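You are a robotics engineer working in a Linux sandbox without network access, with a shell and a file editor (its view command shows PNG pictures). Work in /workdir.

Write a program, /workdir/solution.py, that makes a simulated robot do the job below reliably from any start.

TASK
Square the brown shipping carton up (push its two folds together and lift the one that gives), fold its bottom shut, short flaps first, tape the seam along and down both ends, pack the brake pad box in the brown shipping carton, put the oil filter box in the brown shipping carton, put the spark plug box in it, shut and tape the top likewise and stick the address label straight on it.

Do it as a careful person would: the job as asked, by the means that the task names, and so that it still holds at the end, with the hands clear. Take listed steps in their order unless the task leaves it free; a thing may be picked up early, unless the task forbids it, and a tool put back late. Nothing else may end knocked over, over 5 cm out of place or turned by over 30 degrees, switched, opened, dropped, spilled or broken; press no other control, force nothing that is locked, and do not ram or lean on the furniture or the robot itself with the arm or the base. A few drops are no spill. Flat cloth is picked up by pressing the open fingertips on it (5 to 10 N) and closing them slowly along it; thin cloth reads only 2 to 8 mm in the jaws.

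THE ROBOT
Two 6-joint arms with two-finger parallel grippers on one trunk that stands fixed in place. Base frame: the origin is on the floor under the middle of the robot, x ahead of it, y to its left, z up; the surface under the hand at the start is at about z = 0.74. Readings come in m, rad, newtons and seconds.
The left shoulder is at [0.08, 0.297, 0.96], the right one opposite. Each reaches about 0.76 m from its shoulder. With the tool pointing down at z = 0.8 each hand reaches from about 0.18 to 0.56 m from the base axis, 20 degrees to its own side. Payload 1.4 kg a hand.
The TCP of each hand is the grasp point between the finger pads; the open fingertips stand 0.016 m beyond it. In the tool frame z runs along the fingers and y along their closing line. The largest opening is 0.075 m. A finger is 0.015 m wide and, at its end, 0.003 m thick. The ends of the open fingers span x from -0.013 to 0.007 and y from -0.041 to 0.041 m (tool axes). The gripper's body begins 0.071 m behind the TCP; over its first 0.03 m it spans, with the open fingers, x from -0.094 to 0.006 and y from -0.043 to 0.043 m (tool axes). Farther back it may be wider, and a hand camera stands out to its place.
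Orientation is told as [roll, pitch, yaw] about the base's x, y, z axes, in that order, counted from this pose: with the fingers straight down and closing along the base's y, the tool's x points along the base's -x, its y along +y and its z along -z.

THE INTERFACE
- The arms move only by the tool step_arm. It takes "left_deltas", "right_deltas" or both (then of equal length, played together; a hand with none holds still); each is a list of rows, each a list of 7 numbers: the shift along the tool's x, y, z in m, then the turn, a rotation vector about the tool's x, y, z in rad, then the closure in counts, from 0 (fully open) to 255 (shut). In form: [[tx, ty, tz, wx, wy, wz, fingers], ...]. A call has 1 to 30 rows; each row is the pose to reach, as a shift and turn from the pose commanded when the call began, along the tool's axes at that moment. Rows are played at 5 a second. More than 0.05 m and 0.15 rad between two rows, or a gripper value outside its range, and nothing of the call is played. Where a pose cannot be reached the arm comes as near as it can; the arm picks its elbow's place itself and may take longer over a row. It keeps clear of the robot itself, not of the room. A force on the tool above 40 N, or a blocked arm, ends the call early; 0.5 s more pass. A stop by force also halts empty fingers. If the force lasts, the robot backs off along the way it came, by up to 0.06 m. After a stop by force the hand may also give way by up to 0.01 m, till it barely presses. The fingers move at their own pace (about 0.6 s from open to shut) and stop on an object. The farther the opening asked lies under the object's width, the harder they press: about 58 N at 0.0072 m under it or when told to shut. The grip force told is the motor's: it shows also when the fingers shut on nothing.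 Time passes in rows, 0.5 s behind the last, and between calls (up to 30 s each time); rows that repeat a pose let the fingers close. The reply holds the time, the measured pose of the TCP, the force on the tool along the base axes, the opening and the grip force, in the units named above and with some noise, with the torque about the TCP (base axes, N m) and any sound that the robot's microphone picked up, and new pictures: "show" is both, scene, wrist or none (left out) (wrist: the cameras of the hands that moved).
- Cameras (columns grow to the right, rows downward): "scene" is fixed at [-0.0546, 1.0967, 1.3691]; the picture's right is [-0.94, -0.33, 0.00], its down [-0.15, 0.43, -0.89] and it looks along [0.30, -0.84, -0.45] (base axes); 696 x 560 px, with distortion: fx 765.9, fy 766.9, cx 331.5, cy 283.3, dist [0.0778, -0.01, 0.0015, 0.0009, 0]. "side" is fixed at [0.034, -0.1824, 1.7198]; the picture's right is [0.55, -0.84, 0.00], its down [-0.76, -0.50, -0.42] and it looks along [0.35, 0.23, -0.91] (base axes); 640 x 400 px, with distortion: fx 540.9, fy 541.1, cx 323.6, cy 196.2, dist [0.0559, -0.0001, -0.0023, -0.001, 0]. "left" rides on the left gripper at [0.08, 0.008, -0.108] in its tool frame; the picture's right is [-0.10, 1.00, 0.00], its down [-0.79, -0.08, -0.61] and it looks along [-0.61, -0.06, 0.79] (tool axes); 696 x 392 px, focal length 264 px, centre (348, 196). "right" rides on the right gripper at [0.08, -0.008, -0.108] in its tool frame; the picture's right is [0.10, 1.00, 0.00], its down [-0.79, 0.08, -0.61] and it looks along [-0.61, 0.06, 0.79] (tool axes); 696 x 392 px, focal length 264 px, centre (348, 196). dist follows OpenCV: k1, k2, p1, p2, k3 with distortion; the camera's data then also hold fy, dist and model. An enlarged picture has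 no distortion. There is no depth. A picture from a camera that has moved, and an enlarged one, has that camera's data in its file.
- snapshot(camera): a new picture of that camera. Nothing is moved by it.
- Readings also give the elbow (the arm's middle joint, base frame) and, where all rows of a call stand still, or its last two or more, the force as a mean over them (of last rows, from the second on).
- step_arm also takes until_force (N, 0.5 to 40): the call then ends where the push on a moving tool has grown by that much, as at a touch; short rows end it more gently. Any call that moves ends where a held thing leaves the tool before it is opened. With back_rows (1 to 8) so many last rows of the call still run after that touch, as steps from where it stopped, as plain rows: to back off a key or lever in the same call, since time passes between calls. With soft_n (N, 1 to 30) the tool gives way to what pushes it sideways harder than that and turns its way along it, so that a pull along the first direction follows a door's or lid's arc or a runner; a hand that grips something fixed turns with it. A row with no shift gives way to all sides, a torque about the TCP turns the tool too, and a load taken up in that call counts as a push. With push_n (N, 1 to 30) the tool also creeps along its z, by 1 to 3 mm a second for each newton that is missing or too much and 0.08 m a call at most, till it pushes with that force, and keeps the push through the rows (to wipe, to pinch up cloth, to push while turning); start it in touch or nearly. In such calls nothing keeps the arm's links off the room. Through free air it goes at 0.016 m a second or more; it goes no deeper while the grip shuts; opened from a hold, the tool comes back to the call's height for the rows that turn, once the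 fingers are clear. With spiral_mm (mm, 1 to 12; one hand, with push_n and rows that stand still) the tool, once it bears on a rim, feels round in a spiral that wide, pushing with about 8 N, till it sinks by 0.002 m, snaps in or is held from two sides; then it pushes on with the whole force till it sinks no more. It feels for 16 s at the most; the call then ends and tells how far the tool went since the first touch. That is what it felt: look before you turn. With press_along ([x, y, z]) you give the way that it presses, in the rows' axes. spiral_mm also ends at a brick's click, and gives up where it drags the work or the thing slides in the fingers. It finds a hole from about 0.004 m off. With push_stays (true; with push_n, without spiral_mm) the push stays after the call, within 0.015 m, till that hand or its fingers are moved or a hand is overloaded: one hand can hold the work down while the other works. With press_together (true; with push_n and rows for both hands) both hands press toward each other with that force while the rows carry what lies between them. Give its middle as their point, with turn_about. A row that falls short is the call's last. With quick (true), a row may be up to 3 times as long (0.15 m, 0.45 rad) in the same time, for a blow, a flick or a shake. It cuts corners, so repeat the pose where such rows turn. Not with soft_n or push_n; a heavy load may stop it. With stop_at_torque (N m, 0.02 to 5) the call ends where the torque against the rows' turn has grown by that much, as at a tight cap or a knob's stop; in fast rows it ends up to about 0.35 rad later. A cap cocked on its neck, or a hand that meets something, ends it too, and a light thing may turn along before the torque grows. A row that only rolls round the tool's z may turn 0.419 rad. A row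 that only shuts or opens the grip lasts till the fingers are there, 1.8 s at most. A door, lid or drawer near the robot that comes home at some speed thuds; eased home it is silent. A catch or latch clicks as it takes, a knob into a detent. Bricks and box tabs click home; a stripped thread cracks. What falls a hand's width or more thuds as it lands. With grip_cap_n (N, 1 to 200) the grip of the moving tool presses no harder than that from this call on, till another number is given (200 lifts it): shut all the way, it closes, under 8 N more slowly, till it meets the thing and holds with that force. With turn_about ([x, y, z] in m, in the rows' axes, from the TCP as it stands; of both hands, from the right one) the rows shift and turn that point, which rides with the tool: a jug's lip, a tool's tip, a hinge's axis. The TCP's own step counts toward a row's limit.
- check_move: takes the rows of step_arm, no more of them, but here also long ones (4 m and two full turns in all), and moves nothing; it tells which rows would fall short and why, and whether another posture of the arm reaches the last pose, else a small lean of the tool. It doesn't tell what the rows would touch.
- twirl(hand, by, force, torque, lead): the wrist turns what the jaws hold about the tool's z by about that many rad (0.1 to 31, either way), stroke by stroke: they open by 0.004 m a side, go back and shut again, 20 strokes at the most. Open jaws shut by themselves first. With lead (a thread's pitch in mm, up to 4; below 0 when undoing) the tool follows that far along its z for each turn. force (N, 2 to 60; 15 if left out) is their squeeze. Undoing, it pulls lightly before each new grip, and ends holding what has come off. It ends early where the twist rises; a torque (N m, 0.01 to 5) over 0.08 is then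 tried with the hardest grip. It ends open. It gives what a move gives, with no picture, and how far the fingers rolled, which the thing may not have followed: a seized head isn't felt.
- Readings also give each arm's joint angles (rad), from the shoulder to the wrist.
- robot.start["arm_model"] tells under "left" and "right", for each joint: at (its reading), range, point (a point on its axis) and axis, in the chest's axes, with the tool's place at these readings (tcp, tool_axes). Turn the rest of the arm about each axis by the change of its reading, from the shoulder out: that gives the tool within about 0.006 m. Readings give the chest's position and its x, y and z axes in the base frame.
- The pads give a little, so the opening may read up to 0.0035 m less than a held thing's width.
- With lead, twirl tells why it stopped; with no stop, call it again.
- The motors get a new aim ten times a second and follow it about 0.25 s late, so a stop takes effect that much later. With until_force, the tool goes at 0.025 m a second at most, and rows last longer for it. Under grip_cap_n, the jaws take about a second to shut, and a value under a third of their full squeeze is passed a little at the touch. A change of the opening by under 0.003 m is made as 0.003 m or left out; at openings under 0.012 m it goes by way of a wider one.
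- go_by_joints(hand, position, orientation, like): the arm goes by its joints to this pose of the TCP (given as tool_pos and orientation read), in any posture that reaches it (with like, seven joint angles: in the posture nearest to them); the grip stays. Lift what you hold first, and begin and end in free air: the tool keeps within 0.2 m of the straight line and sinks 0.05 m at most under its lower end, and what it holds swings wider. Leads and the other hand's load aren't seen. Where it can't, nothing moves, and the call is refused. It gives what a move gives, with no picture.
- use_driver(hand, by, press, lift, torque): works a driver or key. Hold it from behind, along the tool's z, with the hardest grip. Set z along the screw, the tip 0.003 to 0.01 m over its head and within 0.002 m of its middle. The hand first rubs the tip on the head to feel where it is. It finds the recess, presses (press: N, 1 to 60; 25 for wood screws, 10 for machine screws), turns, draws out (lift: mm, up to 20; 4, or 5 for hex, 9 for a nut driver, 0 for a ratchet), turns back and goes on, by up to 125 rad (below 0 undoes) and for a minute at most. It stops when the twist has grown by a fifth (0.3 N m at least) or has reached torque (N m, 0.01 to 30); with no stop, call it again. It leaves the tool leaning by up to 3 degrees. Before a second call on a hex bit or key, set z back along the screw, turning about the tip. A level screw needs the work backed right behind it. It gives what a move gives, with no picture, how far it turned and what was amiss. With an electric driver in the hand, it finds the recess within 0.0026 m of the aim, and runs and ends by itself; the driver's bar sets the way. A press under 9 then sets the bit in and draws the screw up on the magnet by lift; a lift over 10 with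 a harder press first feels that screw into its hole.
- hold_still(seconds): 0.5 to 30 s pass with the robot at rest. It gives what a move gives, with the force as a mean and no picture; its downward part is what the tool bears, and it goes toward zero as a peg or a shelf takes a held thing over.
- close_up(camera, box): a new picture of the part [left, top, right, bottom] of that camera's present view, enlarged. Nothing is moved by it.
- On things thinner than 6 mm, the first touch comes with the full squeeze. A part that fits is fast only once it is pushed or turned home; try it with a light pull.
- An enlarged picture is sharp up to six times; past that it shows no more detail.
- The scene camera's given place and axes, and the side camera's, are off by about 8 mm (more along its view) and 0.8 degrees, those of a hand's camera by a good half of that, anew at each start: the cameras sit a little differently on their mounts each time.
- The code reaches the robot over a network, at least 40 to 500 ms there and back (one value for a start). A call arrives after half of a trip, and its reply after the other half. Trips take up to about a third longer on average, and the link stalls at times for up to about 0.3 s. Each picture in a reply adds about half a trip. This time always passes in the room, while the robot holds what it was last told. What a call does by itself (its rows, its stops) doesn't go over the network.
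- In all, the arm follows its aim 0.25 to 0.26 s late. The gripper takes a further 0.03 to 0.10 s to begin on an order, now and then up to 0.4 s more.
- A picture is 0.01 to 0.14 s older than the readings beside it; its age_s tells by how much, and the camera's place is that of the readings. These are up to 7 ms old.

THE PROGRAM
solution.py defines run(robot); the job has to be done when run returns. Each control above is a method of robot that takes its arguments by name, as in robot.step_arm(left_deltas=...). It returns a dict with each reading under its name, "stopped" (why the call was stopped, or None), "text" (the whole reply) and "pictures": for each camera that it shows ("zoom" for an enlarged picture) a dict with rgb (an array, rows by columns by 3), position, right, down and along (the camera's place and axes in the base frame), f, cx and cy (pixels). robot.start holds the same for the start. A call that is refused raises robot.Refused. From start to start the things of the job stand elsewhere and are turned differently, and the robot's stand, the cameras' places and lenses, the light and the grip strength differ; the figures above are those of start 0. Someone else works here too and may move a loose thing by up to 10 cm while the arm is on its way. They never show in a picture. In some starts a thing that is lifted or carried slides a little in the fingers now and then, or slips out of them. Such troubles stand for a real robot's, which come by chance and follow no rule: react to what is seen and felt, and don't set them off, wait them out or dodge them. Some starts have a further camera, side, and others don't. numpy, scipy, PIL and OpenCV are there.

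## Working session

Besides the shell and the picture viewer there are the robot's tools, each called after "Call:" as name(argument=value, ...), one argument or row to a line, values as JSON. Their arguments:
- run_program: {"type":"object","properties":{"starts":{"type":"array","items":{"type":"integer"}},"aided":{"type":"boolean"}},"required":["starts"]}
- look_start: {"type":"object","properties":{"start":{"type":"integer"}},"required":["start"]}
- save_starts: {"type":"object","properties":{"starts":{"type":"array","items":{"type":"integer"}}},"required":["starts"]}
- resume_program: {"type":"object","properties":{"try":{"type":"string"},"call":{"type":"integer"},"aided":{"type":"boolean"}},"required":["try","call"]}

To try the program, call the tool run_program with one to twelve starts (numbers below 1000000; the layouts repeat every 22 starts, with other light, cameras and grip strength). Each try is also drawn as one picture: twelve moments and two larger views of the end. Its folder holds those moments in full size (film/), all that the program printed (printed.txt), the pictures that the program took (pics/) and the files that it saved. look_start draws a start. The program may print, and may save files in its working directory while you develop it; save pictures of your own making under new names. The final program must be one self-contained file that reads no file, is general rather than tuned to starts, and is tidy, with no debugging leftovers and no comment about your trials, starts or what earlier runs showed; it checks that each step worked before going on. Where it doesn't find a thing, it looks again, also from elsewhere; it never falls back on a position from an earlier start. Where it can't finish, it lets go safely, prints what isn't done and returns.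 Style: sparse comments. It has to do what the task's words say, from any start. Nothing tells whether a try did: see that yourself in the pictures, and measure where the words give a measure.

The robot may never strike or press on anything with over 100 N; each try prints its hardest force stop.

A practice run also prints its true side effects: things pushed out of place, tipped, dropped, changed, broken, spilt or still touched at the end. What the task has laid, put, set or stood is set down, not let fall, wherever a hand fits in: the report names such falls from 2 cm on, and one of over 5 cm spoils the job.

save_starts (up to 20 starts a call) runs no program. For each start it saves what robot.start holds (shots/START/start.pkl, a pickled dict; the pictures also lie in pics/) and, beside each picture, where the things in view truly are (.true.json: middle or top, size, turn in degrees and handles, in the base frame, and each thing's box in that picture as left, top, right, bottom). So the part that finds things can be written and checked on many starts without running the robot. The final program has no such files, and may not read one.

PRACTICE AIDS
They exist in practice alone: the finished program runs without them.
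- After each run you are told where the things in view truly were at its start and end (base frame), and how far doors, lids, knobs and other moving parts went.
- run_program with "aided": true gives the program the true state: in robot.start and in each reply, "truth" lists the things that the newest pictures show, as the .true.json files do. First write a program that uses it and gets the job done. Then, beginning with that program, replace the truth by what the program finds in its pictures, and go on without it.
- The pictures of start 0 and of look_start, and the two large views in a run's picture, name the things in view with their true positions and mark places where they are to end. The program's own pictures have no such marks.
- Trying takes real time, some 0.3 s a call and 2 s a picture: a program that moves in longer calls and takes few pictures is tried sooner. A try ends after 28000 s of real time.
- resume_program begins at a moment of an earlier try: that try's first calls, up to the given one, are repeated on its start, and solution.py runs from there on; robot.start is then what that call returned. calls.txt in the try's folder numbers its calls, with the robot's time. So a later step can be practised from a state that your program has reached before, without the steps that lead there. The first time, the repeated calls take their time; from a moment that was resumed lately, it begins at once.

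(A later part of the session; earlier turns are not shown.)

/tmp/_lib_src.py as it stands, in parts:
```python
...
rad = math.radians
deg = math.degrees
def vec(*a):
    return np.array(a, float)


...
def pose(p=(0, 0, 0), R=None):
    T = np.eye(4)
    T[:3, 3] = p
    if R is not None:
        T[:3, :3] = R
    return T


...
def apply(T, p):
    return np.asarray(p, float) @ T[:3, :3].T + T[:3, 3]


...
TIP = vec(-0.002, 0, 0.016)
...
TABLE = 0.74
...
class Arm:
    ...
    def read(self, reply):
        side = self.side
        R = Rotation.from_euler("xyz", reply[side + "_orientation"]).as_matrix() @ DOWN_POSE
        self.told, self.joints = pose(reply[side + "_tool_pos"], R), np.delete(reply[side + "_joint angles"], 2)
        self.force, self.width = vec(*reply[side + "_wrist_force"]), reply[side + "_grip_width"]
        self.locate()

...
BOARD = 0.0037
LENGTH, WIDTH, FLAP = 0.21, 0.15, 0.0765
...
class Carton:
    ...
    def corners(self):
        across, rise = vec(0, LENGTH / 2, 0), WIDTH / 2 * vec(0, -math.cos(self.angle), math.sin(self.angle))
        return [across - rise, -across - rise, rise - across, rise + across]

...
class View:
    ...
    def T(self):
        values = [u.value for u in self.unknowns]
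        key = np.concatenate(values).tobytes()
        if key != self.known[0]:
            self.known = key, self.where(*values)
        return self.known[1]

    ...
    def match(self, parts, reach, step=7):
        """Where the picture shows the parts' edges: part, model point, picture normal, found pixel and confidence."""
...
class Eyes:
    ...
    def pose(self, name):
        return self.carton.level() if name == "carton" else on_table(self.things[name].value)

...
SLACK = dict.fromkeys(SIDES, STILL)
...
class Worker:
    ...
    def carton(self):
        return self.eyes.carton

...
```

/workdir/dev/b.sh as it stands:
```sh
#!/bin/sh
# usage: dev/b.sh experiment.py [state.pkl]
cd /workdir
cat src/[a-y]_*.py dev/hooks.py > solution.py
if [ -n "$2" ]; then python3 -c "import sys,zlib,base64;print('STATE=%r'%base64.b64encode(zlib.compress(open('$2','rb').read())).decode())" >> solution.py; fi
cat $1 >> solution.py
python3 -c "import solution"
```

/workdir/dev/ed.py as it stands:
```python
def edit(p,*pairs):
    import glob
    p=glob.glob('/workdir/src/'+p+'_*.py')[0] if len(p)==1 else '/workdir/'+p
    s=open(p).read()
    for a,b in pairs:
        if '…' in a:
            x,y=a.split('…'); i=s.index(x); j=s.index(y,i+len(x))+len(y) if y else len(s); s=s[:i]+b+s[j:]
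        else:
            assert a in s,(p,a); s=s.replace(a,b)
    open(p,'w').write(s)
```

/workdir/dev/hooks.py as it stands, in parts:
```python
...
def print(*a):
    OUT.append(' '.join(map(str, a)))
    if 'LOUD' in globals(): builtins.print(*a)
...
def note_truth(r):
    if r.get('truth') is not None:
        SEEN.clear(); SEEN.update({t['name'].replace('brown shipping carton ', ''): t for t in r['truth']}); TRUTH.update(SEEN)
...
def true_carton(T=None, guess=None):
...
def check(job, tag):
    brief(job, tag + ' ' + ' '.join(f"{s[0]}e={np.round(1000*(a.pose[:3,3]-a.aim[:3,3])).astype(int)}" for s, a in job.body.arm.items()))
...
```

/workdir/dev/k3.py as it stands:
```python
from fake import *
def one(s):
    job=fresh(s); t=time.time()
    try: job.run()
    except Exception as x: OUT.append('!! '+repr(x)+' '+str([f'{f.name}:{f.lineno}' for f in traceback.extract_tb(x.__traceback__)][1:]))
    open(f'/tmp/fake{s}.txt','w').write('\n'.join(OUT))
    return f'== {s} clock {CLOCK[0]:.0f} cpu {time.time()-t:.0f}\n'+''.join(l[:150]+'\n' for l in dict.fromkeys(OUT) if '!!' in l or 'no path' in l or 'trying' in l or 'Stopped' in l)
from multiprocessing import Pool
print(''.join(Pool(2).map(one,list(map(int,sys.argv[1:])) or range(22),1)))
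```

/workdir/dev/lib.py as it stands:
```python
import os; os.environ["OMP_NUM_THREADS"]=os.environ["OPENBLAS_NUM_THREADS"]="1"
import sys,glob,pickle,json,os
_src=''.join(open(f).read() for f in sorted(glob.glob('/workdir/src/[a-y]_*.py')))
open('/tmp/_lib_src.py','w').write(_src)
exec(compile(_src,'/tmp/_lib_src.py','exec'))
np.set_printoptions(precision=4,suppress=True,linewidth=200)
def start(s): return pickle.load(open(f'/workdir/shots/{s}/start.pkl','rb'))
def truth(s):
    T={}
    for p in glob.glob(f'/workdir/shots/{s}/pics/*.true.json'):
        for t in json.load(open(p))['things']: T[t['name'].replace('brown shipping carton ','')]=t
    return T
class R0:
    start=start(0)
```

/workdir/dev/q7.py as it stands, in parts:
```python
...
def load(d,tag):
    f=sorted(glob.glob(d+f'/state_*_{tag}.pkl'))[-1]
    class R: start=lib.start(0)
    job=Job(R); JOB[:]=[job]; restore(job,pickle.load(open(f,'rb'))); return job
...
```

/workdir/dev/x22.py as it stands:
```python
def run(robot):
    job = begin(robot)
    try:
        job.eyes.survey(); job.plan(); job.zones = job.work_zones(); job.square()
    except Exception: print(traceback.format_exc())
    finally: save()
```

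```bash
cd /workdir/dev && cat > /tmp/x.py <<'E'
from ed import edit
edit('i',
 ("(0, 90, 150), (28, 35, 15)", "(0, 55, 95, 150), (28, 32, 20, 12)"),
 ("    def open_carton(self, height):", '''    def expect_walls(self, B, angle):
        middle = apply(B, (0, -WIDTH / 2 * math.cos(angle), 0))
        self.carton.T, self.carton.angle = pose((*middle[:2], TABLE + BOARD + WIDTH / 2 * math.sin(angle)), B[:3, :3]), angle

    def open_carton(self, height):'''),
 ("            self.check('raised')\n", "            angle = rad(97)\n            self.check('raised')\n"),
 ("push=SLACK, speed=0.05)\n        return None", "push=SLACK, speed=0.05)\n        self.expect_walls(B, max(start, 0.62 * angle))\n        return None"),
 ("        self.carton.T, self.carton.angle = pose((*B[:2, 3], TABLE + WIDTH / 2 + BOARD), B[:3, :3]), math.pi / 2\n", "        self.expect_walls(B, math.pi / 2)\n"))
E
python3 - < /tmp/x.py && cd .. && sh dev/b.sh dev/x22.py && cd dev && timeout 500 python3 k3.py 17 2>&1 | tail -5
```

```text
== 17 clock 853 cpu 20
```

Call:
run_program(
  starts=[17,64,69,67,1,14],
  aided=true,
)

```text
start 17: the program ran to its end; ended at 332 s after 236 calls; force stops 0; side effects: none; picture: runs/065_start17/film.png
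truly, at the start (base frame, m): brown shipping carton middle [0.447, -0.067, 0.742], turned -75.0 degrees; brake pad box middle [0.673, -0.065, 0.754], turned 59.0 degrees; brown shipping carton inside top [0.403, -0.078, 0.818], turned -75.0 degrees; oil filter box middle [0.52, 0.235, 0.761], turned 115.0 degrees; spark plug box middle [0.642, 0.069, 0.752], turned 36.0 degrees; address label middle [0.58, -0.372, 0.815], turned -78.0 degrees; brown shipping carton front bottom flap middle [0.361, -0.089, 0.742], turned to 0.0 degrees (shut 90.0, open 0.0); brown shipping carton left bottom flap middle [0.357, -0.059, 0.748], turned to 0.0 degrees (shut 90.0, open 0.0); brown shipping carton back bottom flap middle [0.398, -0.235, 0.751], turned to 0.0 degrees (shut 90.0, open 0.0); brown shipping carton left wall middle [0.439, -0.038, 0.748], turned to 2.0 degrees (shut 90.0, open 0.0); brown shipping carton right bottom flap middle [0.409, -0.263, 0.744], turned to -0.0 degrees (shut 90.0, open 0.0); brown shipping carton back wall middle [0.484, -0.212, 0.751], turned to 178.0 degrees (shut 90.0, open 0.0); brown shipping carton right wall middle [0.492, -0.242, 0.744], turned to 2.0 degrees (shut 90.0, open 0.0); brown shipping carton left top flap middle [0.521, -0.017, 0.748], turned to 0.0 degrees (shut 90.0, open 0.0); brown shipping carton front top flap middle [0.532, -0.045, 0.742], turned to 0.0 degrees (shut 90.0, open 0.0); brown shipping carton back top flap middle [0.57, -0.19, 0.751], turned to 0.0 degrees (shut 90.0, open 0.0)
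truly, at the end (base frame, m): brown shipping carton middle [0.418, -0.039, 0.742], turned -92.0 degrees; brake pad box middle [0.388, 0.299, 0.754], turned 0.0 degrees; oil filter box middle [0.374, 0.396, 0.761], turned 0.0 degrees; spark plug box middle [0.499, 0.375, 0.752], turned -60.0 degrees; address label middle [0.58, -0.372, 0.815], turned -78.0 degrees; brown shipping carton back wall middle [0.418, -0.05, 0.895], turned to 94.0 degrees (shut 90.0, open 0.0); brown shipping carton right wall middle [0.415, -0.151, 0.818], turned to 86.0 degrees (shut 90.0, open 0.0); brown shipping carton back bottom flap middle [0.329, -0.047, 0.895], turned to -0.0 degrees (shut 90.0, open 0.0); brown shipping carton back top flap middle [0.507, -0.052, 0.895], turned to -0.0 degrees (shut 90.0, open 0.0); brown shipping carton right bottom flap middle [0.33, -0.149, 0.818], turned to 0.0 degrees (shut 90.0, open 0.0); brown shipping carton right top flap middle [0.5, -0.154, 0.818], turned to 0.0 degrees (shut 90.0, open 0.0); brown shipping carton left wall middle [0.421, 0.062, 0.819], turned to 86.0 degrees (shut 90.0, open 0.0); brown shipping carton left bottom flap middle [0.336, 0.065, 0.819], turned to 0.0 degrees (shut 90.0, open 0.0); brown shipping carton front bottom flap middle [0.33, -0.037, 0.742], turned to 0.0 degrees (shut 90.0, open 0.0); brown shipping carton left top flap middle [0.506, 0.06, 0.819], turned to -0.0 degrees (shut 90.0, open 0.0); brown shipping carton front top flap middle [0.507, -0.042, 0.742], turned to 0.0 degrees (shut 90.0, open 0.0)
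truly, parts that move: brown shipping carton front bottom flap turns from 90 (shut) to 0 (open) degrees: 0 at the start, 0 to 0 on the way, 0 at the end; brown shipping carton left bottom flap turns from 90 (shut) to 0 (open) degrees: 0 at the start, 0 to 0 on the way, 0 at the end; brown shipping carton back bottom flap turns from 90 (shut) to 0 (open) degrees: 0 at the start, 0 to 0 on the way, -0 at the end; brown shipping carton left wall turns from 90 (shut) to 0 (open) degrees: 2 at the start, 2 to 135 on the way, 86 at the end; brown shipping carton right bottom flap turns from 90 (shut) to 0 (open) degrees: -0 at the start, -0 to -0 on the way, 0 at the end; brown shipping carton back wall turns from 90 (shut) to 0 (open) degrees: 178 at the start, 45 to 178 on the way, 94 at the end; brown shipping carton right wall turns from 90 (shut) to 0 (open) degrees: 2 at the start, 2 to 135 on the way, 86 at the end; brown shipping carton left top flap turns from 90 (shut) to 0 (open) degrees: 0 at the start, 0 to 0 on the way, -0 at the end
[('04_square', 236)] MARK 04_square 236 t 331.2

start 64: the program ran to its end; ended at 357 s after 247 calls; force stops 0; side effects: order left is still touched; order right is still touched; picture: runs/065_start64/film.png
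truly, at the start (base frame, m): brown shipping carton middle [0.48, -0.097, 0.742], turned -83.0 degrees; brake pad box middle [0.482, 0.136, 0.754], turned 116.0 degrees; brown shipping carton inside top [0.435, -0.103, 0.818], turned -83.0 degrees; oil filter box middle [0.631, 0.068, 0.761], turned 145.0 degrees; spark plug box middle [0.365, 0.106, 0.752], turned 106.0 degrees; address label middle [0.56, -0.412, 0.815], turned -81.0 degrees; brown shipping carton back bottom flap middle [0.409, -0.257, 0.751], turned to 0.0 degrees (shut 90.0, open 0.0); brown shipping carton right bottom flap middle [0.416, -0.286, 0.744], turned to -0.0 degrees (shut 90.0, open 0.0); brown shipping carton front bottom flap middle [0.391, -0.108, 0.742], turned to 0.0 degrees (shut 90.0, open 0.0); brown shipping carton left bottom flap middle [0.392, -0.078, 0.748], turned to 0.0 degrees (shut 90.0, open 0.0); brown shipping carton back wall middle [0.497, -0.246, 0.751], turned to 178.0 degrees (shut 90.0, open 0.0); brown shipping carton right wall middle [0.501, -0.276, 0.744], turned to 2.0 degrees (shut 90.0, open 0.0); brown shipping carton left wall middle [0.476, -0.068, 0.748], turned to 2.0 degrees (shut 90.0, open 0.0); brown shipping carton back top flap middle [0.585, -0.236, 0.751], turned to 0.0 degrees (shut 90.0, open 0.0); brown shipping carton left top flap middle [0.56, -0.058, 0.748], turned to 0.0 degrees (shut 90.0, open 0.0); brown shipping carton front top flap middle [0.568, -0.087, 0.742], turned to 0.0 degrees (shut 90.0, open 0.0)
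truly, at the end (base frame, m): brown shipping carton middle [0.41, 0.028, 0.771], turned -90.0 degrees; brake pad box middle [0.375, 0.372, 0.754], turned 89.0 degrees; brown shipping carton inside top [0.365, 0.05, 0.845], turned -90.0 degrees; oil filter box middle [0.5, 0.378, 0.761], turned -91.0 degrees; spark plug box middle [0.57, 0.288, 0.752], turned -94.0 degrees; address label middle [0.56, -0.412, 0.815], turned -81.0 degrees; brown shipping carton left wall middle [0.41, 0.112, 0.816], turned to 58.3 degrees (shut 90.0, open 0.0); brown shipping carton left bottom flap middle [0.325, 0.112, 0.816], turned to -0.0 degrees (shut 90.0, open 0.0); brown shipping carton right wall middle [0.41, -0.093, 0.875], turned to 58.3 degrees (shut 90.0, open 0.0); brown shipping carton right bottom flap middle [0.325, -0.093, 0.875], turned to 0.1 degrees (shut 90.0, open 0.0); brown shipping carton back wall middle [0.41, -0.01, 0.92], turned to 121.7 degrees (shut 90.0, open 0.0); brown shipping carton left top flap middle [0.495, 0.112, 0.816], turned to 0.0 degrees (shut 90.0, open 0.0); brown shipping carton right top flap middle [0.494, -0.093, 0.875], turned to 0.0 degrees (shut 90.0, open 0.0); brown shipping carton front bottom flap middle [0.321, 0.029, 0.772], turned to 1.3 degrees (shut 90.0, open 0.0); brown shipping carton back bottom flap middle [0.321, -0.01, 0.92], turned to 0.0 degrees (shut 90.0, open 0.0); brown shipping carton back top flap middle [0.498, -0.01, 0.92], turned to 0.0 degrees (shut 90.0, open 0.0)
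truly, parts that move: brown shipping carton back bottom flap turns from 90 (shut) to 0 (open) degrees: 0 at the start, 0 to 0 on the way, 0 at the end; brown shipping carton right bottom flap turns from 90 (shut) to 0 (open) degrees: -0 at the start, -0 to 0.1 on the way, 0.1 at the end; brown shipping carton front bottom flap turns from 90 (shut) to 0 (open) degrees: 0 at the start, 0 to 1.3 on the way, 1.3 at the end; brown shipping carton left bottom flap turns from 90 (shut) to 0 (open) degrees: 0 at the start, 0 to 0 on the way, -0 at the end; brown shipping carton back wall turns from 90 (shut) to 0 (open) degrees: 178 at the start, 77.7 to 178 on the way, 121.7 at the end; brown shipping carton right wall turns from 90 (shut) to 0 (open) degrees: 2 at the start, 2 to 102.3 on the way, 58.3 at the end; brown shipping carton left wall turns from 90 (shut) to 0 (open) degrees: 2 at the start, 2 to 102.3 on the way, 58.3 at the end; brown shipping carton back top flap turns from 90 (shut) to 0 (open) degrees: 0 at the start, 0 to 0 on the way, 0 at the end
[('06_square', 247)] MARK 06_square 247 t 355.7

start 69: the program ran to its end; ended at 392 s after 288 calls; force stops 0; side effects: none; picture: runs/065_start69/film.png
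truly, at the start (base frame, m): brown shipping carton middle [0.423, -0.062, 0.742], turned -97.0 degrees; brake pad box middle [0.496, 0.211, 0.754], turned 80.0 degrees; brown shipping carton inside top [0.379, -0.057, 0.818], turned -97.0 degrees; oil filter box middle [0.519, 0.075, 0.761], turned 72.0 degrees; spark plug box middle [0.404, 0.26, 0.752], turned -132.0 degrees; address label middle [0.475, -0.426, 0.815], turned -97.0 degrees; brown shipping carton back bottom flap middle [0.317, -0.2, 0.751], turned to 0.0 degrees (shut 90.0, open 0.0); brown shipping carton front bottom flap middle [0.335, -0.051, 0.742], turned to 0.0 degrees (shut 90.0, open 0.0); brown shipping carton back wall middle [0.405, -0.211, 0.751], turned to 178.0 degrees (shut 90.0, open 0.0); brown shipping carton left bottom flap middle [0.343, -0.022, 0.748], turned to 0.0 degrees (shut 90.0, open 0.0); brown shipping carton left wall middle [0.427, -0.032, 0.748], turned to 2.0 degrees (shut 90.0, open 0.0); brown shipping carton back top flap middle [0.493, -0.222, 0.751], turned to 0.0 degrees (shut 90.0, open 0.0); brown shipping carton front top flap middle [0.511, -0.073, 0.742], turned to 0.0 degrees (shut 90.0, open 0.0); brown shipping carton left top flap middle [0.511, -0.042, 0.748], turned to 0.0 degrees (shut 90.0, open 0.0); label feeder middle [0.501, -0.429, 0.777], turned -97.0 degrees
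truly, at the end (base frame, m): brown shipping carton middle [0.441, 0.029, 0.742], turned -82.0 degrees; brake pad box middle [0.379, 0.373, 0.754], turned 30.0 degrees; brown shipping carton inside top [0.397, 0.023, 0.818], turned -82.0 degrees; oil filter box middle [0.504, 0.359, 0.761], turned 153.0 degrees; spark plug box middle [0.567, 0.289, 0.752], turned -98.0 degrees; address label middle [0.475, -0.426, 0.815], turned -97.0 degrees; brown shipping carton left wall middle [0.435, 0.069, 0.781], turned to 27.9 degrees (shut 90.0, open 0.0); brown shipping carton left bottom flap middle [0.351, 0.057, 0.781], turned to 0.0 degrees (shut 90.0, open 0.0); brown shipping carton back wall middle [0.459, -0.102, 0.816], turned to 152.1 degrees (shut 90.0, open 0.0); brown shipping carton right wall middle [0.465, -0.141, 0.777], turned to 27.9 degrees (shut 90.0, open 0.0); brown shipping carton left top flap middle [0.52, 0.08, 0.781], turned to 0.0 degrees (shut 90.0, open 0.0); brown shipping carton back bottom flap middle [0.371, -0.114, 0.816], turned to 0.1 degrees (shut 90.0, open 0.0); brown shipping carton right bottom flap middle [0.381, -0.153, 0.777], turned to -0.0 degrees (shut 90.0, open 0.0); brown shipping carton right top flap middle [0.549, -0.129, 0.777], turned to -0.0 degrees (shut 90.0, open 0.0); brown shipping carton back top flap middle [0.547, -0.09, 0.816], turned to 0.1 degrees (shut 90.0, open 0.0); brown shipping carton front bottom flap middle [0.353, 0.017, 0.742], turned to 0.6 degrees (shut 90.0, open 0.0)
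truly, parts that move: brown shipping carton back bottom flap turns from 90 (shut) to 0 (open) degrees: 0 at the start, 0 to 0.1 on the way, 0.1 at the end; brown shipping carton front bottom flap turns from 90 (shut) to 0 (open) degrees: 0 at the start, 0 to 0.9 on the way, 0.6 at the end; brown shipping carton back wall turns from 90 (shut) to 0 (open) degrees: 178 at the start, 76.7 to 178 on the way, 152.1 at the end; brown shipping carton left bottom flap turns from 90 (shut) to 0 (open) degrees: 0 at the start, 0 to 0.1 on the way, 0 at the end; brown shipping carton left wall turns from 90 (shut) to 0 (open) degrees: 2 at the start, 2 to 103.3 on the way, 27.9 at the end; brown shipping carton back top flap turns from 90 (shut) to 0 (open) degrees: 0 at the start, 0 to 0.1 on the way, 0.1 at the end; brown shipping carton front top flap turns from 90 (shut) to 0 (open) degrees: 0 at the start, 0 to 0.9 on the way, 0.9 at the end; brown shipping carton left top flap turns from 90 (shut) to 0 (open) degrees: 0 at the start, 0 to 0.1 on the way, 0 at the end
[('09_slide', 266)] ~~~~^^^^^^^^^^^^^^^^^^^^^^^^^^^^^^^^^^^^^^^^^^^^^^^^^^^^^^^^^^^^^^^^^^
  File "solution.py", line 2274, in achieve
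    raise Failed(f"could not {what}")
<run_path>.Failed: could not square the carton

start 67: the program ran to its end; ended at 569 s after 367 calls; force stops 0; side effects: none; picture: runs/065_start67/film.png
truly, at the start (base frame, m): brown shipping carton middle [0.407, -0.108, 0.742], turned -88.0 degrees; brake pad box middle [0.44, 0.07, 0.754], turned -83.0 degrees; brown shipping carton inside top [0.362, -0.11, 0.818], turned -88.0 degrees; oil filter box middle [0.578, -0.116, 0.761], turned -14.0 degrees; spark plug box middle [0.307, 0.151, 0.752], turned -37.0 degrees; address label middle [0.513, -0.46, 0.815], turned -88.0 degrees; brown shipping carton back bottom flap middle [0.323, -0.261, 0.751], turned to 0.0 degrees (shut 90.0, open 0.0); brown shipping carton right bottom flap middle [0.328, -0.291, 0.744], turned to -0.0 degrees (shut 90.0, open 0.0); brown shipping carton back wall middle [0.412, -0.258, 0.751], turned to 178.0 degrees (shut 90.0, open 0.0); brown shipping carton right wall middle [0.413, -0.289, 0.744], turned to 2.0 degrees (shut 90.0, open 0.0); brown shipping carton left bottom flap middle [0.321, -0.081, 0.748], turned to 0.0 degrees (shut 90.0, open 0.0); brown shipping carton front bottom flap middle [0.318, -0.111, 0.742], turned to 0.0 degrees (shut 90.0, open 0.0); brown shipping carton left wall middle [0.406, -0.078, 0.748], turned to 2.0 degrees (shut 90.0, open 0.0); brown shipping carton back top flap middle [0.501, -0.255, 0.751], turned to 0.0 degrees (shut 90.0, open 0.0); brown shipping carton right top flap middle [0.498, -0.286, 0.744], turned to -0.0 degrees (shut 90.0, open 0.0); brown shipping carton left top flap middle [0.491, -0.076, 0.748], turned to 0.0 degrees (shut 90.0, open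 0.0)
truly, at the end (base frame, m): brown shipping carton middle [0.407, 0.03, 0.742], turned -91.0 degrees; brake pad box middle [0.377, 0.348, 0.754], turned -90.0 degrees; brown shipping carton inside top [0.362, 0.031, 0.818], turned -91.0 degrees; oil filter box middle [0.501, 0.378, 0.761], turned 90.0 degrees; spark plug box middle [0.568, 0.28, 0.752], turned 89.0 degrees; address label middle [0.513, -0.46, 0.815], turned -88.0 degrees; label feeder middle [0.539, -0.459, 0.777], turned -88.0 degrees; brown shipping carton right bottom flap middle [0.318, -0.139, 0.779], turned to -0.1 degrees (shut 90.0, open 0.0); red tape gun middle [0.456, -0.587, 0.769], turned 2.0 degrees; brown shipping carton back bottom flap middle [0.315, -0.098, 0.82], turned to 0.2 degrees (shut 90.0, open 0.0); brown shipping carton right wall middle [0.403, -0.141, 0.779], turned to 29.7 degrees (shut 90.0, open 0.0); brown shipping carton left bottom flap middle [0.323, 0.072, 0.783], turned to -0.0 degrees (shut 90.0, open 0.0); brown shipping carton back wall middle [0.404, -0.1, 0.82], turned to 150.3 degrees (shut 90.0, open 0.0); brown shipping carton left wall middle [0.408, 0.071, 0.783], turned to 29.7 degrees (shut 90.0, open 0.0); brown shipping carton right top flap middle [0.488, -0.143, 0.779], turned to -0.1 degrees (shut 90.0, open 0.0); brown shipping carton back top flap middle [0.493, -0.102, 0.82], turned to 0.2 degrees (shut 90.0, open 0.0)
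truly, parts that move: brown shipping carton back bottom flap turns from 90 (shut) to 0 (open) degrees: 0 at the start, 0 to 0.2 on the way, 0.2 at the end; brown shipping carton right bottom flap turns from 90 (shut) to 0 (open) degrees: -0 at the start, -0.1 to -0 on the way, -0.1 at the end; brown shipping carton back wall turns from 90 (shut) to 0 (open) degrees: 178 at the start, 77.1 to 178 on the way, 150.3 at the end; brown shipping carton right wall turns from 90 (shut) to 0 (open) degrees: 2 at the start, 2 to 102.9 on the way, 29.7 at the end; brown shipping carton left bottom flap turns from 90 (shut) to 0 (open) degrees: 0 at the start, 0 to 0 on the way, -0 at the end; brown shipping carton front bottom flap turns from 90 (shut) to 0 (open) degrees: 0 at the start, 0 to 1.3 on the way, 1.3 at the end; brown shipping carton left wall turns from 90 (shut) to 0 (open) degrees: 2 at the start, 2 to 102.9 on the way, 29.7 at the end; brown shipping carton back top flap turns from 90 (shut) to 0 (open) degrees: 0 at the start, 0 to 0.2 on the way, 0.2 at the end
[('09_slide', 337)] ~~~~^^^^^^^^^^^^^^^^^^^^^^^^^^^^^^^^^^^^^^^^^^^^^^^^^^^^^^^^^^^^^^^^^^
  File "solution.py", line 2274, in achieve
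    raise Failed(f"could not {what}")
<run_path>.Failed: could not square the carton

start 1: the program ran to its end; ended at 346 s after 241 calls; force stops 0; side effects: order left is still touched; order right is still touched; picture: runs/065_start1/film.png
truly, at the start (base frame, m): brown shipping carton middle [0.407, -0.108, 0.742], turned -88.0 degrees; brake pad box middle [0.44, 0.07, 0.754], turned -83.0 degrees; brown shipping carton inside top [0.362, -0.11, 0.818], turned -88.0 degrees; oil filter box middle [0.578, -0.116, 0.761], turned -14.0 degrees; spark plug box middle [0.307, 0.151, 0.752], turned -37.0 degrees; address label middle [0.513, -0.46, 0.815], turned -88.0 degrees; brown shipping carton back bottom flap middle [0.323, -0.261, 0.751], turned to 0.0 degrees (shut 90.0, open 0.0); brown shipping carton right bottom flap middle [0.328, -0.291, 0.744], turned to -0.0 degrees (shut 90.0, open 0.0); brown shipping carton back wall middle [0.412, -0.258, 0.751], turned to 178.0 degrees (shut 90.0, open 0.0); brown shipping carton left bottom flap middle [0.321, -0.081, 0.748], turned to 0.0 degrees (shut 90.0, open 0.0); brown shipping carton right wall middle [0.413, -0.289, 0.744], turned to 2.0 degrees (shut 90.0, open 0.0); brown shipping carton front bottom flap middle [0.318, -0.111, 0.742], turned to 0.0 degrees (shut 90.0, open 0.0); brown shipping carton left wall middle [0.406, -0.078, 0.748], turned to 2.0 degrees (shut 90.0, open 0.0); brown shipping carton back top flap middle [0.501, -0.255, 0.751], turned to 0.0 degrees (shut 90.0, open 0.0); brown shipping carton right top flap middle [0.498, -0.286, 0.744], turned to -0.0 degrees (shut 90.0, open 0.0); brown shipping carton left top flap middle [0.491, -0.076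, 0.748], turned to 0.0 degrees (shut 90.0, open 0.0)
truly, at the end (base frame, m): brown shipping carton middle [0.412, 0.027, 0.775], turned -93.0 degrees; brake pad box middle [0.373, 0.347, 0.754], turned -90.0 degrees; brown shipping carton inside top [0.368, 0.053, 0.847], turned -93.0 degrees; oil filter box middle [0.495, 0.362, 0.761], turned 92.0 degrees; spark plug box middle [0.249, 0.348, 0.752], turned -91.0 degrees; address label middle [0.513, -0.46, 0.815], turned -88.0 degrees; brown shipping carton left wall middle [0.416, 0.109, 0.816], turned to 56.1 degrees (shut 90.0, open 0.0); brown shipping carton right wall middle [0.405, -0.094, 0.881], turned to 56.1 degrees (shut 90.0, open 0.0); brown shipping carton left bottom flap middle [0.331, 0.113, 0.816], turned to -0.0 degrees (shut 90.0, open 0.0); brown shipping carton right bottom flap middle [0.32, -0.089, 0.881], turned to -0.0 degrees (shut 90.0, open 0.0); brown shipping carton back wall middle [0.409, -0.012, 0.923], turned to 123.9 degrees (shut 90.0, open 0.0); brown shipping carton right top flap middle [0.49, -0.099, 0.881], turned to -0.0 degrees (shut 90.0, open 0.0); brown shipping carton left top flap middle [0.501, 0.104, 0.816], turned to 0.0 degrees (shut 90.0, open 0.0); brown shipping carton front bottom flap middle [0.323, 0.032, 0.775], turned to 1.2 degrees (shut 90.0, open 0.0); brown shipping carton back bottom flap middle [0.321, -0.007, 0.922], turned to 0.2 degrees (shut 90.0, open 0.0); brown shipping carton back top flap middle [0.498, -0.017, 0.922], turned to 0.1 degrees (shut 90.0, open 0.0)
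truly, parts that move: brown shipping carton back bottom flap turns from 90 (shut) to 0 (open) degrees: 0 at the start, 0 to 0.2 on the way, 0.2 at the end; brown shipping carton right bottom flap turns from 90 (shut) to 0 (open) degrees: -0 at the start, -0 to -0 on the way, -0 at the end; brown shipping carton back wall turns from 90 (shut) to 0 (open) degrees: 178 at the start, 76.6 to 178 on the way, 123.9 at the end; brown shipping carton left bottom flap turns from 90 (shut) to 0 (open) degrees: 0 at the start, 0 to 0 on the way, -0 at the end; brown shipping carton right wall turns from 90 (shut) to 0 (open) degrees: 2 at the start, 2 to 103.4 on the way, 56.1 at the end; brown shipping carton front bottom flap turns from 90 (shut) to 0 (open) degrees: 0 at the start, 0 to 1.2 on the way, 1.2 at the end; brown shipping carton left wall turns from 90 (shut) to 0 (open) degrees: 2 at the start, 2 to 103.5 on the way, 56.1 at the end; brown shipping carton back top flap turns from 90 (shut) to 0 (open) degrees: 0 at the start, 0 to 0.1 on the way, 0.1 at the end
[('06_square', 241)] MARK 06_square 241 t 344.4

start 14: the program ran to its end; ended at 314 s after 231 calls; force stops 0; side effects: order left is still touched; order right is still touched; picture: runs/065_start14/film.png
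truly, at the start (base frame, m): brown shipping carton middle [0.303, -0.039, 0.742], turned -87.0 degrees; brake pad box middle [0.304, 0.163, 0.754], turned 123.0 degrees; brown shipping carton inside top [0.259, -0.041, 0.818], turned -87.0 degrees; oil filter box middle [0.45, 0.183, 0.761], turned -128.0 degrees; spark plug box middle [0.322, 0.319, 0.752], turned -81.0 degrees; address label middle [0.386, -0.36, 0.815], turned -107.0 degrees; brown shipping carton back wall middle [0.311, -0.188, 0.751], turned to 178.0 degrees (shut 90.0, open 0.0); brown shipping carton back bottom flap middle [0.222, -0.193, 0.751], turned to 0.0 degrees (shut 90.0, open 0.0); brown shipping carton back top flap middle [0.4, -0.184, 0.751], turned to 0.0 degrees (shut 90.0, open 0.0); brown shipping carton left wall middle [0.302, -0.009, 0.748], turned to 2.0 degrees (shut 90.0, open 0.0); brown shipping carton front bottom flap middle [0.215, -0.043, 0.742], turned to 0.0 degrees (shut 90.0, open 0.0); brown shipping carton front top flap middle [0.392, -0.034, 0.742], turned to 0.0 degrees (shut 90.0, open 0.0); brown shipping carton left bottom flap middle [0.217, -0.013, 0.748], turned to 0.0 degrees (shut 90.0, open 0.0); brown shipping carton left top flap middle [0.387, -0.004, 0.748], turned to 0.0 degrees (shut 90.0, open 0.0); label feeder middle [0.411, -0.368, 0.777], turned -107.0 degrees; leaflet middle [0.656, -0.208, 0.873], turned -94.0 degrees
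truly, at the end (base frame, m): brown shipping carton middle [0.384, 0.139, 0.764], turned -88.0 degrees; brake pad box middle [0.404, 0.394, 0.754], turned 90.0 degrees; oil filter box middle [0.283, 0.448, 0.761], turned 120.0 degrees; spark plug box middle [0.526, 0.374, 0.752], turned -90.0 degrees; address label middle [0.386, -0.36, 0.815], turned -107.0 degrees; brown shipping carton left wall middle [0.38, 0.231, 0.818], turned to 67.6 degrees (shut 90.0, open 0.0); brown shipping carton left bottom flap middle [0.295, 0.227, 0.818], turned to 0.0 degrees (shut 90.0, open 0.0); brown shipping carton right wall middle [0.389, 0.022, 0.861], turned to 67.6 degrees (shut 90.0, open 0.0); brown shipping carton right bottom flap middle [0.304, 0.018, 0.861], turned to -0.0 degrees (shut 90.0, open 0.0); brown shipping carton left top flap middle [0.465, 0.234, 0.818], turned to 0.0 degrees (shut 90.0, open 0.0); brown shipping carton back wall middle [0.385, 0.113, 0.915], turned to 112.4 degrees (shut 90.0, open 0.0); brown shipping carton front bottom flap middle [0.295, 0.135, 0.765], turned to 1.3 degrees (shut 90.0, open 0.0); brown shipping carton right top flap middle [0.473, 0.025, 0.861], turned to -0.0 degrees (shut 90.0, open 0.0); brown shipping carton back bottom flap middle [0.296, 0.109, 0.915], turned to 0.0 degrees (shut 90.0, open 0.0); brown shipping carton back top flap middle [0.474, 0.117, 0.915], turned to 0.0 degrees (shut 90.0, open 0.0); brown shipping carton front top flap middle [0.472, 0.143, 0.764], turned to 0.5 degrees (shut 90.0, open 0.0)
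truly, parts that move: brown shipping carton back wall turns from 90 (shut) to 0 (open) degrees: 178 at the start, 59.5 to 178 on the way, 112.4 at the end; brown shipping carton back bottom flap turns from 90 (shut) to 0 (open) degrees: 0 at the start, 0 to 0 on the way, 0 at the end; brown shipping carton back top flap turns from 90 (shut) to 0 (open) degrees: 0 at the start, 0 to 0 on the way, 0 at the end; brown shipping carton left wall turns from 90 (shut) to 0 (open) degrees: 2 at the start, 2 to 120.5 on the way, 67.6 at the end; brown shipping carton front bottom flap turns from 90 (shut) to 0 (open) degrees: 0 at the start, 0 to 1.3 on the way, 1.3 at the end; brown shipping carton front top flap turns from 90 (shut) to 0 (open) degrees: 0 at the start, 0 to 0.5 on the way, 0.5 at the end; brown shipping carton left bottom flap turns from 90 (shut) to 0 (open) degrees: 0 at the start, 0 to 0 on the way, 0 at the end; brown shipping carton left top flap turns from 90 (shut) to 0 (open) degrees: 0 at the start, 0 to 0 on the way, 0 at the end
[('04_square', 231)] MARK 04_square 231 t 312.9
```

```bash
cd /workdir && for s in 64 14 69; do echo == $s; grep -E "raised|upright|half|bent|free|carton|MARK|STOP|aim=[5-6]" runs/065_start$s/out.txt | cut -c1-170 | tail -22; done
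```

```text
== 64
see 12 #156 carton 0.80 -1 1 0 0 0 0 0 0 0 0 0 0 0 3s
MARK 02_bring 156 t 222.4
see 13 #164 carton 0.79 -1 0 0 0 0 0 0 0 0 0 0 0 0 2s
see 14 #176 carton 0.74 -1 1 0 0 0 0 0 0 0 0 0 0 0 3s
MARK 03_slide 176 t 252.0
see 15 #182 carton 0.73 -1 0 0 0 0 0 0 0 0 0 0 0 0 2s
#194 open f=12 aim=57 angle=63.4 reach=0.000 left=-0.000 le=[0 0 0] re=[-2 13  8]: th=63  c=[402 -47 811] yaw=-2 turn=0 tilt=0 FL=[3 6 2] FR=[ 0 -6  5]
#196 raised le=[0 0 0] re=[-1 11  0]: th=102  c=[403   2 819] yaw=-2 turn=0 tilt=1 FL=[0 0 5] FR=[-3 -2  9]
#197 upright le=[ 5 -1  9] re=[-1 11  0]: th=101  c=[403   2 817] yaw=-2 turn=-0 tilt=0 FL=[ 0  0 -2] FR=[-3  0 10]
#198 half le=[-2 -1  7] re=[-17 -23 -30]: th=61  c=[405  59 809] yaw=-7 turn=0 tilt=0 FL=[ 0  0 -3] FR=[-4 -3  0]
#200 bent le=[-2 -1  7] re=[-14 -28 -23]: th=54  c=[410 120 805] yaw=-9 turn=0 tilt=0 FL=[ 0 -1 -3] FR=[-4 -5  1]
#202 free le=[-2 -1  7] re=[7 0 2]: th=46  c=[409 112 798] yaw=-9 turn=0 tilt=0 FL=[-1 -1 -2] FR=[ 0  0 -2]
see 16 #206 carton 0.75 -1 1 0 0 0 0 0 0 0 0 0 0 0 4s
MARK 04_bring 206 t 295.8
see 17 #212 carton 0.78 -1 1 0 0 0 0 0 0 0 0 0 0 0 2s
see 18 #222 carton 0.77 -1 0 0 0 0 0 0 0 0 0 0 0 0 3s
MARK 05_slide 222 t 322.4
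see 19 #229 carton 0.74 -1 0 0 0 0 0 0 0 0 0 0 0 0 2s
#240 open f=12 aim=65 angle=68.2 reach=-0.019 left=-0.018 le=[ -6 -17   4] re=[-21  13 -14]: th=71  c=[400 -41 826] yaw=-2 turn=3 tilt=-3 FL=[0 0 2] FR=[ 1  0 -3]
#242 raised le=[ -8 -11   2] re=[-22 -20 -31]: th=90  c=[396  -8 830] yaw=-1 turn=1 tilt=-6 FL=[-1 -3  4] FR=[-5 -4  1]
BAD 20 #247 carton 0.47 -2 -3 0 17 0 0 0 0 0 -1 0 0 0 11s
MARK 06_square 247 t 355.7
== 14
#145 open f=12 aim=66 angle=71.2 reach=0.001 left=0.001 le=[-1  1  0] re=[-4 12  5]: th=71  c=[372  77 816] yaw=-1 turn=0 tilt=0 FL=[0 8 3] FR=[-4 -9 11]
#147 raised le=[1 1 0] re=[-2 16  0]: th=104  c=[373 119 819] yaw=-1 turn=-0 tilt=1 FL=[-3  3  7] FR=[-3 -3 10]
#148 upright le=[2 3 1] re=[-2 16 -1]: th=103  c=[373 119 817] yaw=-1 turn=-0 tilt=-0 FL=[-2 -2 -1] FR=[-3 -3  9]
#149 half le=[0 3 1] re=[-6 12 -4]: th=121  c=[374 141 808] yaw=-1 turn=-0 tilt=-0 FL=[-2 -3 -1] FR=[-4  0  8]
#151 bent le=[0 2 1] re=[-13 -30 -24]: th=102  c=[378 184 817] yaw=-4 turn=-0 tilt=0 FL=[-2 -1  0] FR=[-5 -8  3]
#153 free le=[0 2 1] re=[2 2 3]: th=66  c=[374 142 812] yaw=-4 turn=-0 tilt=0 FL=[-1 -1  1] FR=[ 1  1 -2]
see 12 #157 carton 0.80 1 0 0 0 0 0 0 0 0 0 0 0 0 2s
MARK 02_bring 157 t 219.9
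see 13 #165 carton 0.85 1 1 0 0 0 0 0 0 0 0 0 0 0 2s
see 14 #177 carton 0.90 0 0 0 0 0 0 0 0 0 0 0 0 0 6s
see 15 #183 carton 0.83 1 1 0 0 0 0 0 0 0 0 0 0 0 2s
the carton has moved
see 16 #189 carton 0.88 1 1 0 0 0 0 0 0 0 0 0 0 0 2s
the carton has moved
see 17 #195 carton 0.92 1 1 0 0 0 0 0 0 0 0 0 0 0 2s
see 18 #207 carton 0.87 0 1 0 0 0 0 0 0 0 0 0 0 0 2s
MARK 03_slide 207 t 282.1
see 19 #213 carton 0.77 0 0 0 0 0 0 0 0 0 0 0 0 0 4s
#224 open f=12 aim=63 angle=65.4 reach=-0.021 left=-0.020 le=[ -8 -19   5] re=[-20  13 -16]: th=72  c=[368  72 824] yaw=2 turn=3 tilt=-2 FL=[1 0 1] FR=[ 0 -2 -3]
#226 raised le=[-10 -13   2] re=[-22 -21 -40]: th=97  c=[363 107 819] yaw=2 turn=-0 tilt=1 FL=[-2 -3  5] FR=[-4 -5  0]
BAD 20 #231 carton 0.48 4 -1 0 12 0 -1 0 0 0 -1 0 0 0 11s
MARK 04_square 231 t 312.9
== 69
MARK 04_bring 201 t 275.8
MARK 05_slide 201 t 275.8
see 17 #207 carton 0.80 0 1 0 0 0 -1 0 0 0 -1 0 0 0 2s
see 18 #219 carton 0.89 0 1 0 0 0 0 0 0 0 -1 0 0 0 2s
MARK 06_bring 219 t 296.1
MARK 07_slide 219 t 296.1
see 19 #225 carton 0.77 0 0 0 0 0 -1 0 0 0 -1 0 0 0 2s
#237 open f=12 aim=65 angle=73.3 reach=0.002 left=-0.000 le=[-1  0  0] re=[-7 17  9]: th=73  c=[437   1 816] yaw=9 turn=-0 tilt=1 FL=[-1  5  4] FR=[ 2 -4  8]
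#239 raised le=[-1  0 -1] re=[-5  9  0]: th=102  c=[431  37 819] yaw=9 turn=0 tilt=1 FL=[0 1 6] FR=[-6 -2  9]
#240 upright le=[8 2 4] re=[-5 11  0]: th=102  c=[431  38 817] yaw=9 turn=0 tilt=0 FL=[ 1  0 -2] FR=[-3 -2 10]
#241 half le=[0 1 3] re=[-11 -20 -32]: th=62  c=[421  98 810] yaw=5 turn=0 tilt=0 FL=[ 1  0 -2] FR=[-3 -3  1]
#243 bent le=[0 1 3] re=[ -8 -25 -23]: th=50  c=[412 160 801] yaw=5 turn=-0 tilt=0 FL=[ 1 -1 -2] FR=[-5 -6  0]
#245 free le=[0 1 3] re=[5 1 5]: th=47  c=[412 157 798] yaw=5 turn=0 tilt=-0 FL=[ 2  0 -2] FR=[ 1  0 -1]
see 20 #249 carton 0.88 -1 1 0 0 0 -1 0 0 0 -1 0 0 0 2s
MARK 08_bring 249 t 335.6
see 21 #254 carton 0.91 -1 1 0 0 0 0 0 0 0 -1 0 0 0 2s
see 22 #266 carton 0.77 0 1 0 0 0 0 0 0 0 0 0 0 0 3s
MARK 09_slide 266 t 363.0
see 23 #272 carton 0.80 0 1 0 0 0 0 0 0 0 0 0 0 0 2s
see 24 #288 carton 0.86 0 1 0 0 0 -1 0 0 0 -1 0 0 0 2s
    self.achieve("square the carton", lambda: self.carton.angle > rad(74), act, 5)
<run_path>.Failed: could not square the carton
```

```bash
cd /workdir && cat > /tmp/x.py <<'E'
import glob,re
for f in sorted(glob.glob('/workdir/runs/0[56]*_start*/out.txt')):
    run=f.split('/')[-2]
    if int(run[:3])<56: continue
    att=[];cur=None
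    for l in open(f):
        m=re.match(r'#(\d+) open f=(\d+) aim=(\S+) angle=(\S+) reach=(\S+) left=(\S+).*th=(-?\d+)',l)
        if m:
            if m[2]=='8': cur=[];att.append(cur)
            if cur is not None: cur.append(('o',)+tuple(map(float,m.groups())))
        m=re.match(r'#(\d+) (raised|upright|half|bent|free) .*re=\[\s*(-?\d+)\s+(-?\d+)\s+(-?\d+)\].*th=(-?\d+)',l)
        if m and cur is not None: cur.append((m[2],int(m[5]),int(m[6])))
        if 'STOP' in l and cur and cur[-1][0]=='o' and int(l.split()[1])==cur[-1][1]+1: cur.append(('STOP',0,0))
    out=[]
    for a in att:
        o=[x for x in a if x[0]=='o']
        p=[x for x in o if x[6]<-0.008]
        s=f"[{o[0][7]:.0f}>{o[-1][7]:.0f} F{max(x[2] for x in o):.0f}"+(f" PIERCE@{p[0][7]:.0f}/F{p[0][2]:.0f}" if p else '')+''.join(f" {x[0][0]}{x[2]}{'!' if x[1]<-15 else ''}" for x in a if x[0] not in('o','raised') or x[1]<-15)+']'
        out.append(s)
    if out: print(run,' '.join(out))
E
cd dev; python3 - < /tmp/x.py
```

```text
056_start0 [2>63 F18]
056_start1 [2>66 F26 b24! f24]
056_start10 [2>54 F22 b135 f84]
056_start11 [2>58 F29 PIERCE@58/F17] [19>54 F12 b135 f88]
056_start14 [2>66 F26 b135 f84]
056_start20 [2>56 F22 b135 f87]
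056_start3 [2>53 F26 b135 f84]
056_start4 [2>67 F22]
056_start7 [2>56 F22 b135 f86]
056_start8 [2>60 F18 b135 f84]
056_start9 [2>56 F22 b135 f85]
060_start1 [7>44 F18 PIERCE@44/F18] [20>63 F12 u98 h117 b135 f85]
061_start1 [2>57 F29 u35! h35! b23! f23] [6>67 F22 PIERCE@67/F18] [19>56 F12 u99 h118]
061_start12 [2>59 F18 u100 h119 b135! f84]
061_start15 [2>54 F26 u101 h120 b135! f85]
061_start17 [2>61 F26 u100 h119 b135 f88]
061_start18 [2>59 F18 u100 h120 b135! f84]
061_start21 [2>57 F18 u100 h119 b135! f84]
061_start24 [2>59 F22 u101 h120 b135! f84]
061_start27 [2>60 F18 u101 h120 b135! f84]
061_start38 [2>59 F22 u102 h121 b135! f86]
061_start6 [2>57 F26 u101 h120 b135 f84]
062_start17 [2>61 F22 u50! h48! b37! f37] [7>70 F15 u98 h118 b135 f88]
062_start18 [2>56 F29 u45! h38! b26! f26] [8>60 F22 u50! h43! b35! f35] [8>62 F18 u100 h119 b135 f89]
062_start19 [2>67 F29 u102 h123 b135 f87]
062_start24 [2>62 F22 u100 h119 b135! f84]
062_start38 [2>58 F22 u101 h121 b135 f89]
062_start4 [2>8 F29] [3>63 F29 PIERCE@63/F17] [3>60 F22 u102 h121 b135! f86]
062_start51 [2>56 F22 u102 h121 b135! f84]
062_start53 [2>55 F18 u100 h119 b135! f84]
062_start55 [2>66 F29 u42! h37! b27! f26] [7>84 F26 PIERCE@84/F18] [27>26 F12 PIERCE@26/F12] [24>54 F12 u99 h120 b135 f87]
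062_start57 [2>58 F22 u101 h120 b135! f85]
062_start58 [2>59 F22 u101 h119 b135! f84]
062_start64 [2>56 F29 u44! h37! b28! f28] [6>58 F18 PIERCE@58/F14] [19>56 F12 u100 h119 b135 f89]
063_start18 [2>55 F22 u99 h119 b135 f84]
063_start38 [2>60 F26 u102 h121 b135 f86]
063_start51 [2>60 F18 u102 h121 b135! f85]
063_start53 [2>60 F18 u100 h119 b135! f84]
063_start66 [2>2 F12 PIERCE@2/F12] [2>61 F22 u101 h120]
063_start67 [2>56 F26 u49! h43! b32! f32] [6>56 F18 PIERCE@56/F14] [19>59 F12 u99 h119 b135 f85]
063_start68 [2>63 F26 u101 h120 b135! f85]
063_start69 [2>55 F29 u34! h34! b25! f24] [6>80 F22 PIERCE@80/F22] [22>63 F12 u98 h118 b135 f89]
063_start71 [2>55 F22 u102 h121 b135! f86]
063_start73 [2>57 F22 u102 h121 b135! f86]
063_start74 [2>58 F18 u100 h120 b135! f83]
063_start76 [2>16 F29] [4>66 F18 PIERCE@66/F12] [4>61 F18 u99 h118 b135 f90]
064_start17 [2>66 F29 r97!] [9>67 F15 PIERCE@40/F12 r79!] [7>66 F18 r93!] [8>67 F15 u99 h118 b135 f88]
064_start64 [2>56 F29 r93!] [6>69 F22 PIERCE@69/F22] [20>66 F12 u99 h117 b135 f88]
064_start67 [2>64 F22 u101 h119 b135 f85]
064_start69 [2>20 F29 S0] [7>57 F26 u104 h125 b135 f86]
065_start1 [2>68 F29 u54!] [8>66 F15 u101 h59! b48! f47] [11>62 F15 PIERCE@62/F12 r87!]
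065_start14 [2>71 F22 u103 h121 b102! f66] [18>72 F12 PIERCE@45/F12 r97!]
065_start17 [2>58 F26 u102 h67! b52! f49] [10>59 F15 u101 h120 b135 f88]
065_start64 [2>70 F29 u102 h63! b51! f48] [10>63 F18 u101 h61! b54! f46] [12>71 F12 PIERCE@62/F12 r90!]
065_start67 [2>59 F29 u101 h57! b55! f48] [10>72 F15 u102 h61! b50! f47] [11>58 F15 u101 h62! b49! f46] [11>67 F18 PIERCE@56/F12 r91!] [12>67 F15 PIERCE@58/F12 r88!]
065_start69 [2>68 F29 u103 h93! b69! f50] [11>60 F18 PIERCE@60/F14] [24>23 F12 PIERCE@23/F12] [22>73 F12 u102 h62! b50! f47] [12>63 F18 PIERCE@63/F12]
```

```bash
cd /workdir/dev && cat q12.py && sed -n 1,200p hooks.py | grep -n "def " 
```

```text
from fake import *
import re
for d in sys.argv[1:]:
    out=open(f'../runs/{d}/out.txt').read(); n=int(re.search(r'#(\d+) upright',out)[1]); print(d)
    c=None
    for l in pickle.load(open(f'../runs/{d}/log.pkl','rb')):
        note_truth(l['r'])
        if n-4<=l['n']<=n+1:
            c=true_carton(guess=c); B=c.floor(); r=l['r']
            if l['n']==n-4: B0=B
            f=lambda p:(1000*apply(inv(B),p)).round().astype(int)
            fold=vec(0,-LENGTH/2-WIDTH*math.cos(c.angle),BOARD+WIDTH*math.sin(c.angle))
            print(' ',l['n'],f"t={r['clock']:.1f} th={deg(c.angle):.0f} tilt={deg(math.asin(c.T[2,1])):.1f} floor",(1000*apply(inv(B0),B[:3,3])).round(),'Ltip',f(apply(l['pose']['left'],TIP)),'Rtip-fold',f(apply(l['pose']['right'],TIP))-(1000*fold).round(),'FL',r['left_wrist_force'],'FR',r['right_wrist_force'],re.findall('heard: .*',r['text']))
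5:def print(*a):
14:def note_truth(r):
17:def call(self, name, **kw):
29:def mark(_, tag):
40:def plain(o):
45:def unplain(d):
51:def restore(job, d):
56:def begin(robot):
64:def true_carton(T=None, guess=None):
79:def brief(job, tag=''):
83:def err(arm): return f"e={np.round(1000*(arm.pose[:3,3]-arm.aim[:3,3]),1)} dq={np.round(np.degrees(arm.q-arm.aim_q),1)} F={arm.force} w={arm.width}"
84:def zoom(job, cam, pt, size):
92:def check(job, tag):
96:def unknown_state(u): return {k: v for k, v in vars(u).items() if k in ('value', 'mean', 'trust', 'seen')}
97:def eyes_state(e):
100:def eyes_restore(e, d):
107:def view(e, camera, picture=None):
114:def snap(e):
118:def true_numbers(name, T):
122:def vision_error(name, value, true):
126:def find(e, name):
139:def gun_in_hand(e, H):
143:def survey(e):
149:def true_gun(guess):
154:def gun_report(taper, tag):
160:def save():
164:def paths(self, goals, ignore):
```

```bash
cd /workdir/dev && cat > q13.py <<'E'
from fake import *
import re
for d in sys.argv[1:]:
    lines={int(m[1]):m[2] for m in re.finditer(r'#(\d+) (open f=\d+|raised|upright|half)',open(f'../runs/{d}/out.txt').read())}
    c=None; row=[]
    def flush():
        global row
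        if row: print(d[:3]+d[9:].rjust(3),' '.join(row))
        row=[]
    last=-99
    for l in pickle.load(open(f'../runs/{d}/log.pkl','rb')):
        if l['n']>max(lines): break
        note_truth(l['r'])
        if l['n'] in lines:
            tag=lines[l['n']]
            if tag=='open f=8': flush(); last=-99
            try: c=true_carton(guess=c)
            except Exception: continue
            fold=apply(c.T,c.corners()[2]); a=c.angle
            p=apply(l['pose']['right'],TIP+(0,0.003,0))-fold
            u=p@c.T[:3,:3]@vec(0,-math.cos(a),math.sin(a)); w=p@c.T[:3,:3]@vec(0,math.sin(a),math.cos(a))
            if deg(a)>last+11 or not tag.startswith('open'):
                if tag!='half': row.append(f"{'' if tag[0]=='o' else tag[0]}{deg(a):.0f}:({1000*u:.0f},{1000*w:.1f})")
                last=deg(a)
    flush()
E
python3 q13.py $(cd ../runs; ls -d 06[1-5]_start*) 2>&1 | cut -c1-170
```

```text
061  1 2:(-3,-0.7) 19:(-4,-0.2) 36:(-2,1.3) 57:(-1,2.1) u35:(3,29.0)
061  1 6:(-6,-10.2) 34:(-22,-16.1) 67:(-84,-2.9)
061  1 19:(-2,2.5) 33:(-2,2.8) 56:(0,3.8) u99:(4,1.6)
061 12 2:(-4,3.5) 14:(-3,4.9) 33:(-2,4.4) 45:(-1,4.5) 59:(1,4.8) u100:(4,1.2)
061 15 2:(-4,0.9) 15:(-5,4.0) 26:(-4,4.9) 44:(-3,5.2) u101:(3,2.3)
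061 17 2:(-3,3.5) 19:(-4,5.7) 38:(-2,3.7) 61:(-0,4.3) u100:(3,1.6)
061 18 2:(-3,1.8) 14:(-3,2.2) 33:(-2,3.4) 46:(-1,3.0) 59:(-0,3.1) u100:(3,0.7)
Traceback (most recent call last):
  File "/workdir/dev/q13.py", line 12, in <module>
    if l['n']>max(lines): break
              ~~~^^^^^^^
ValueError: max() iterable argument is empty
```

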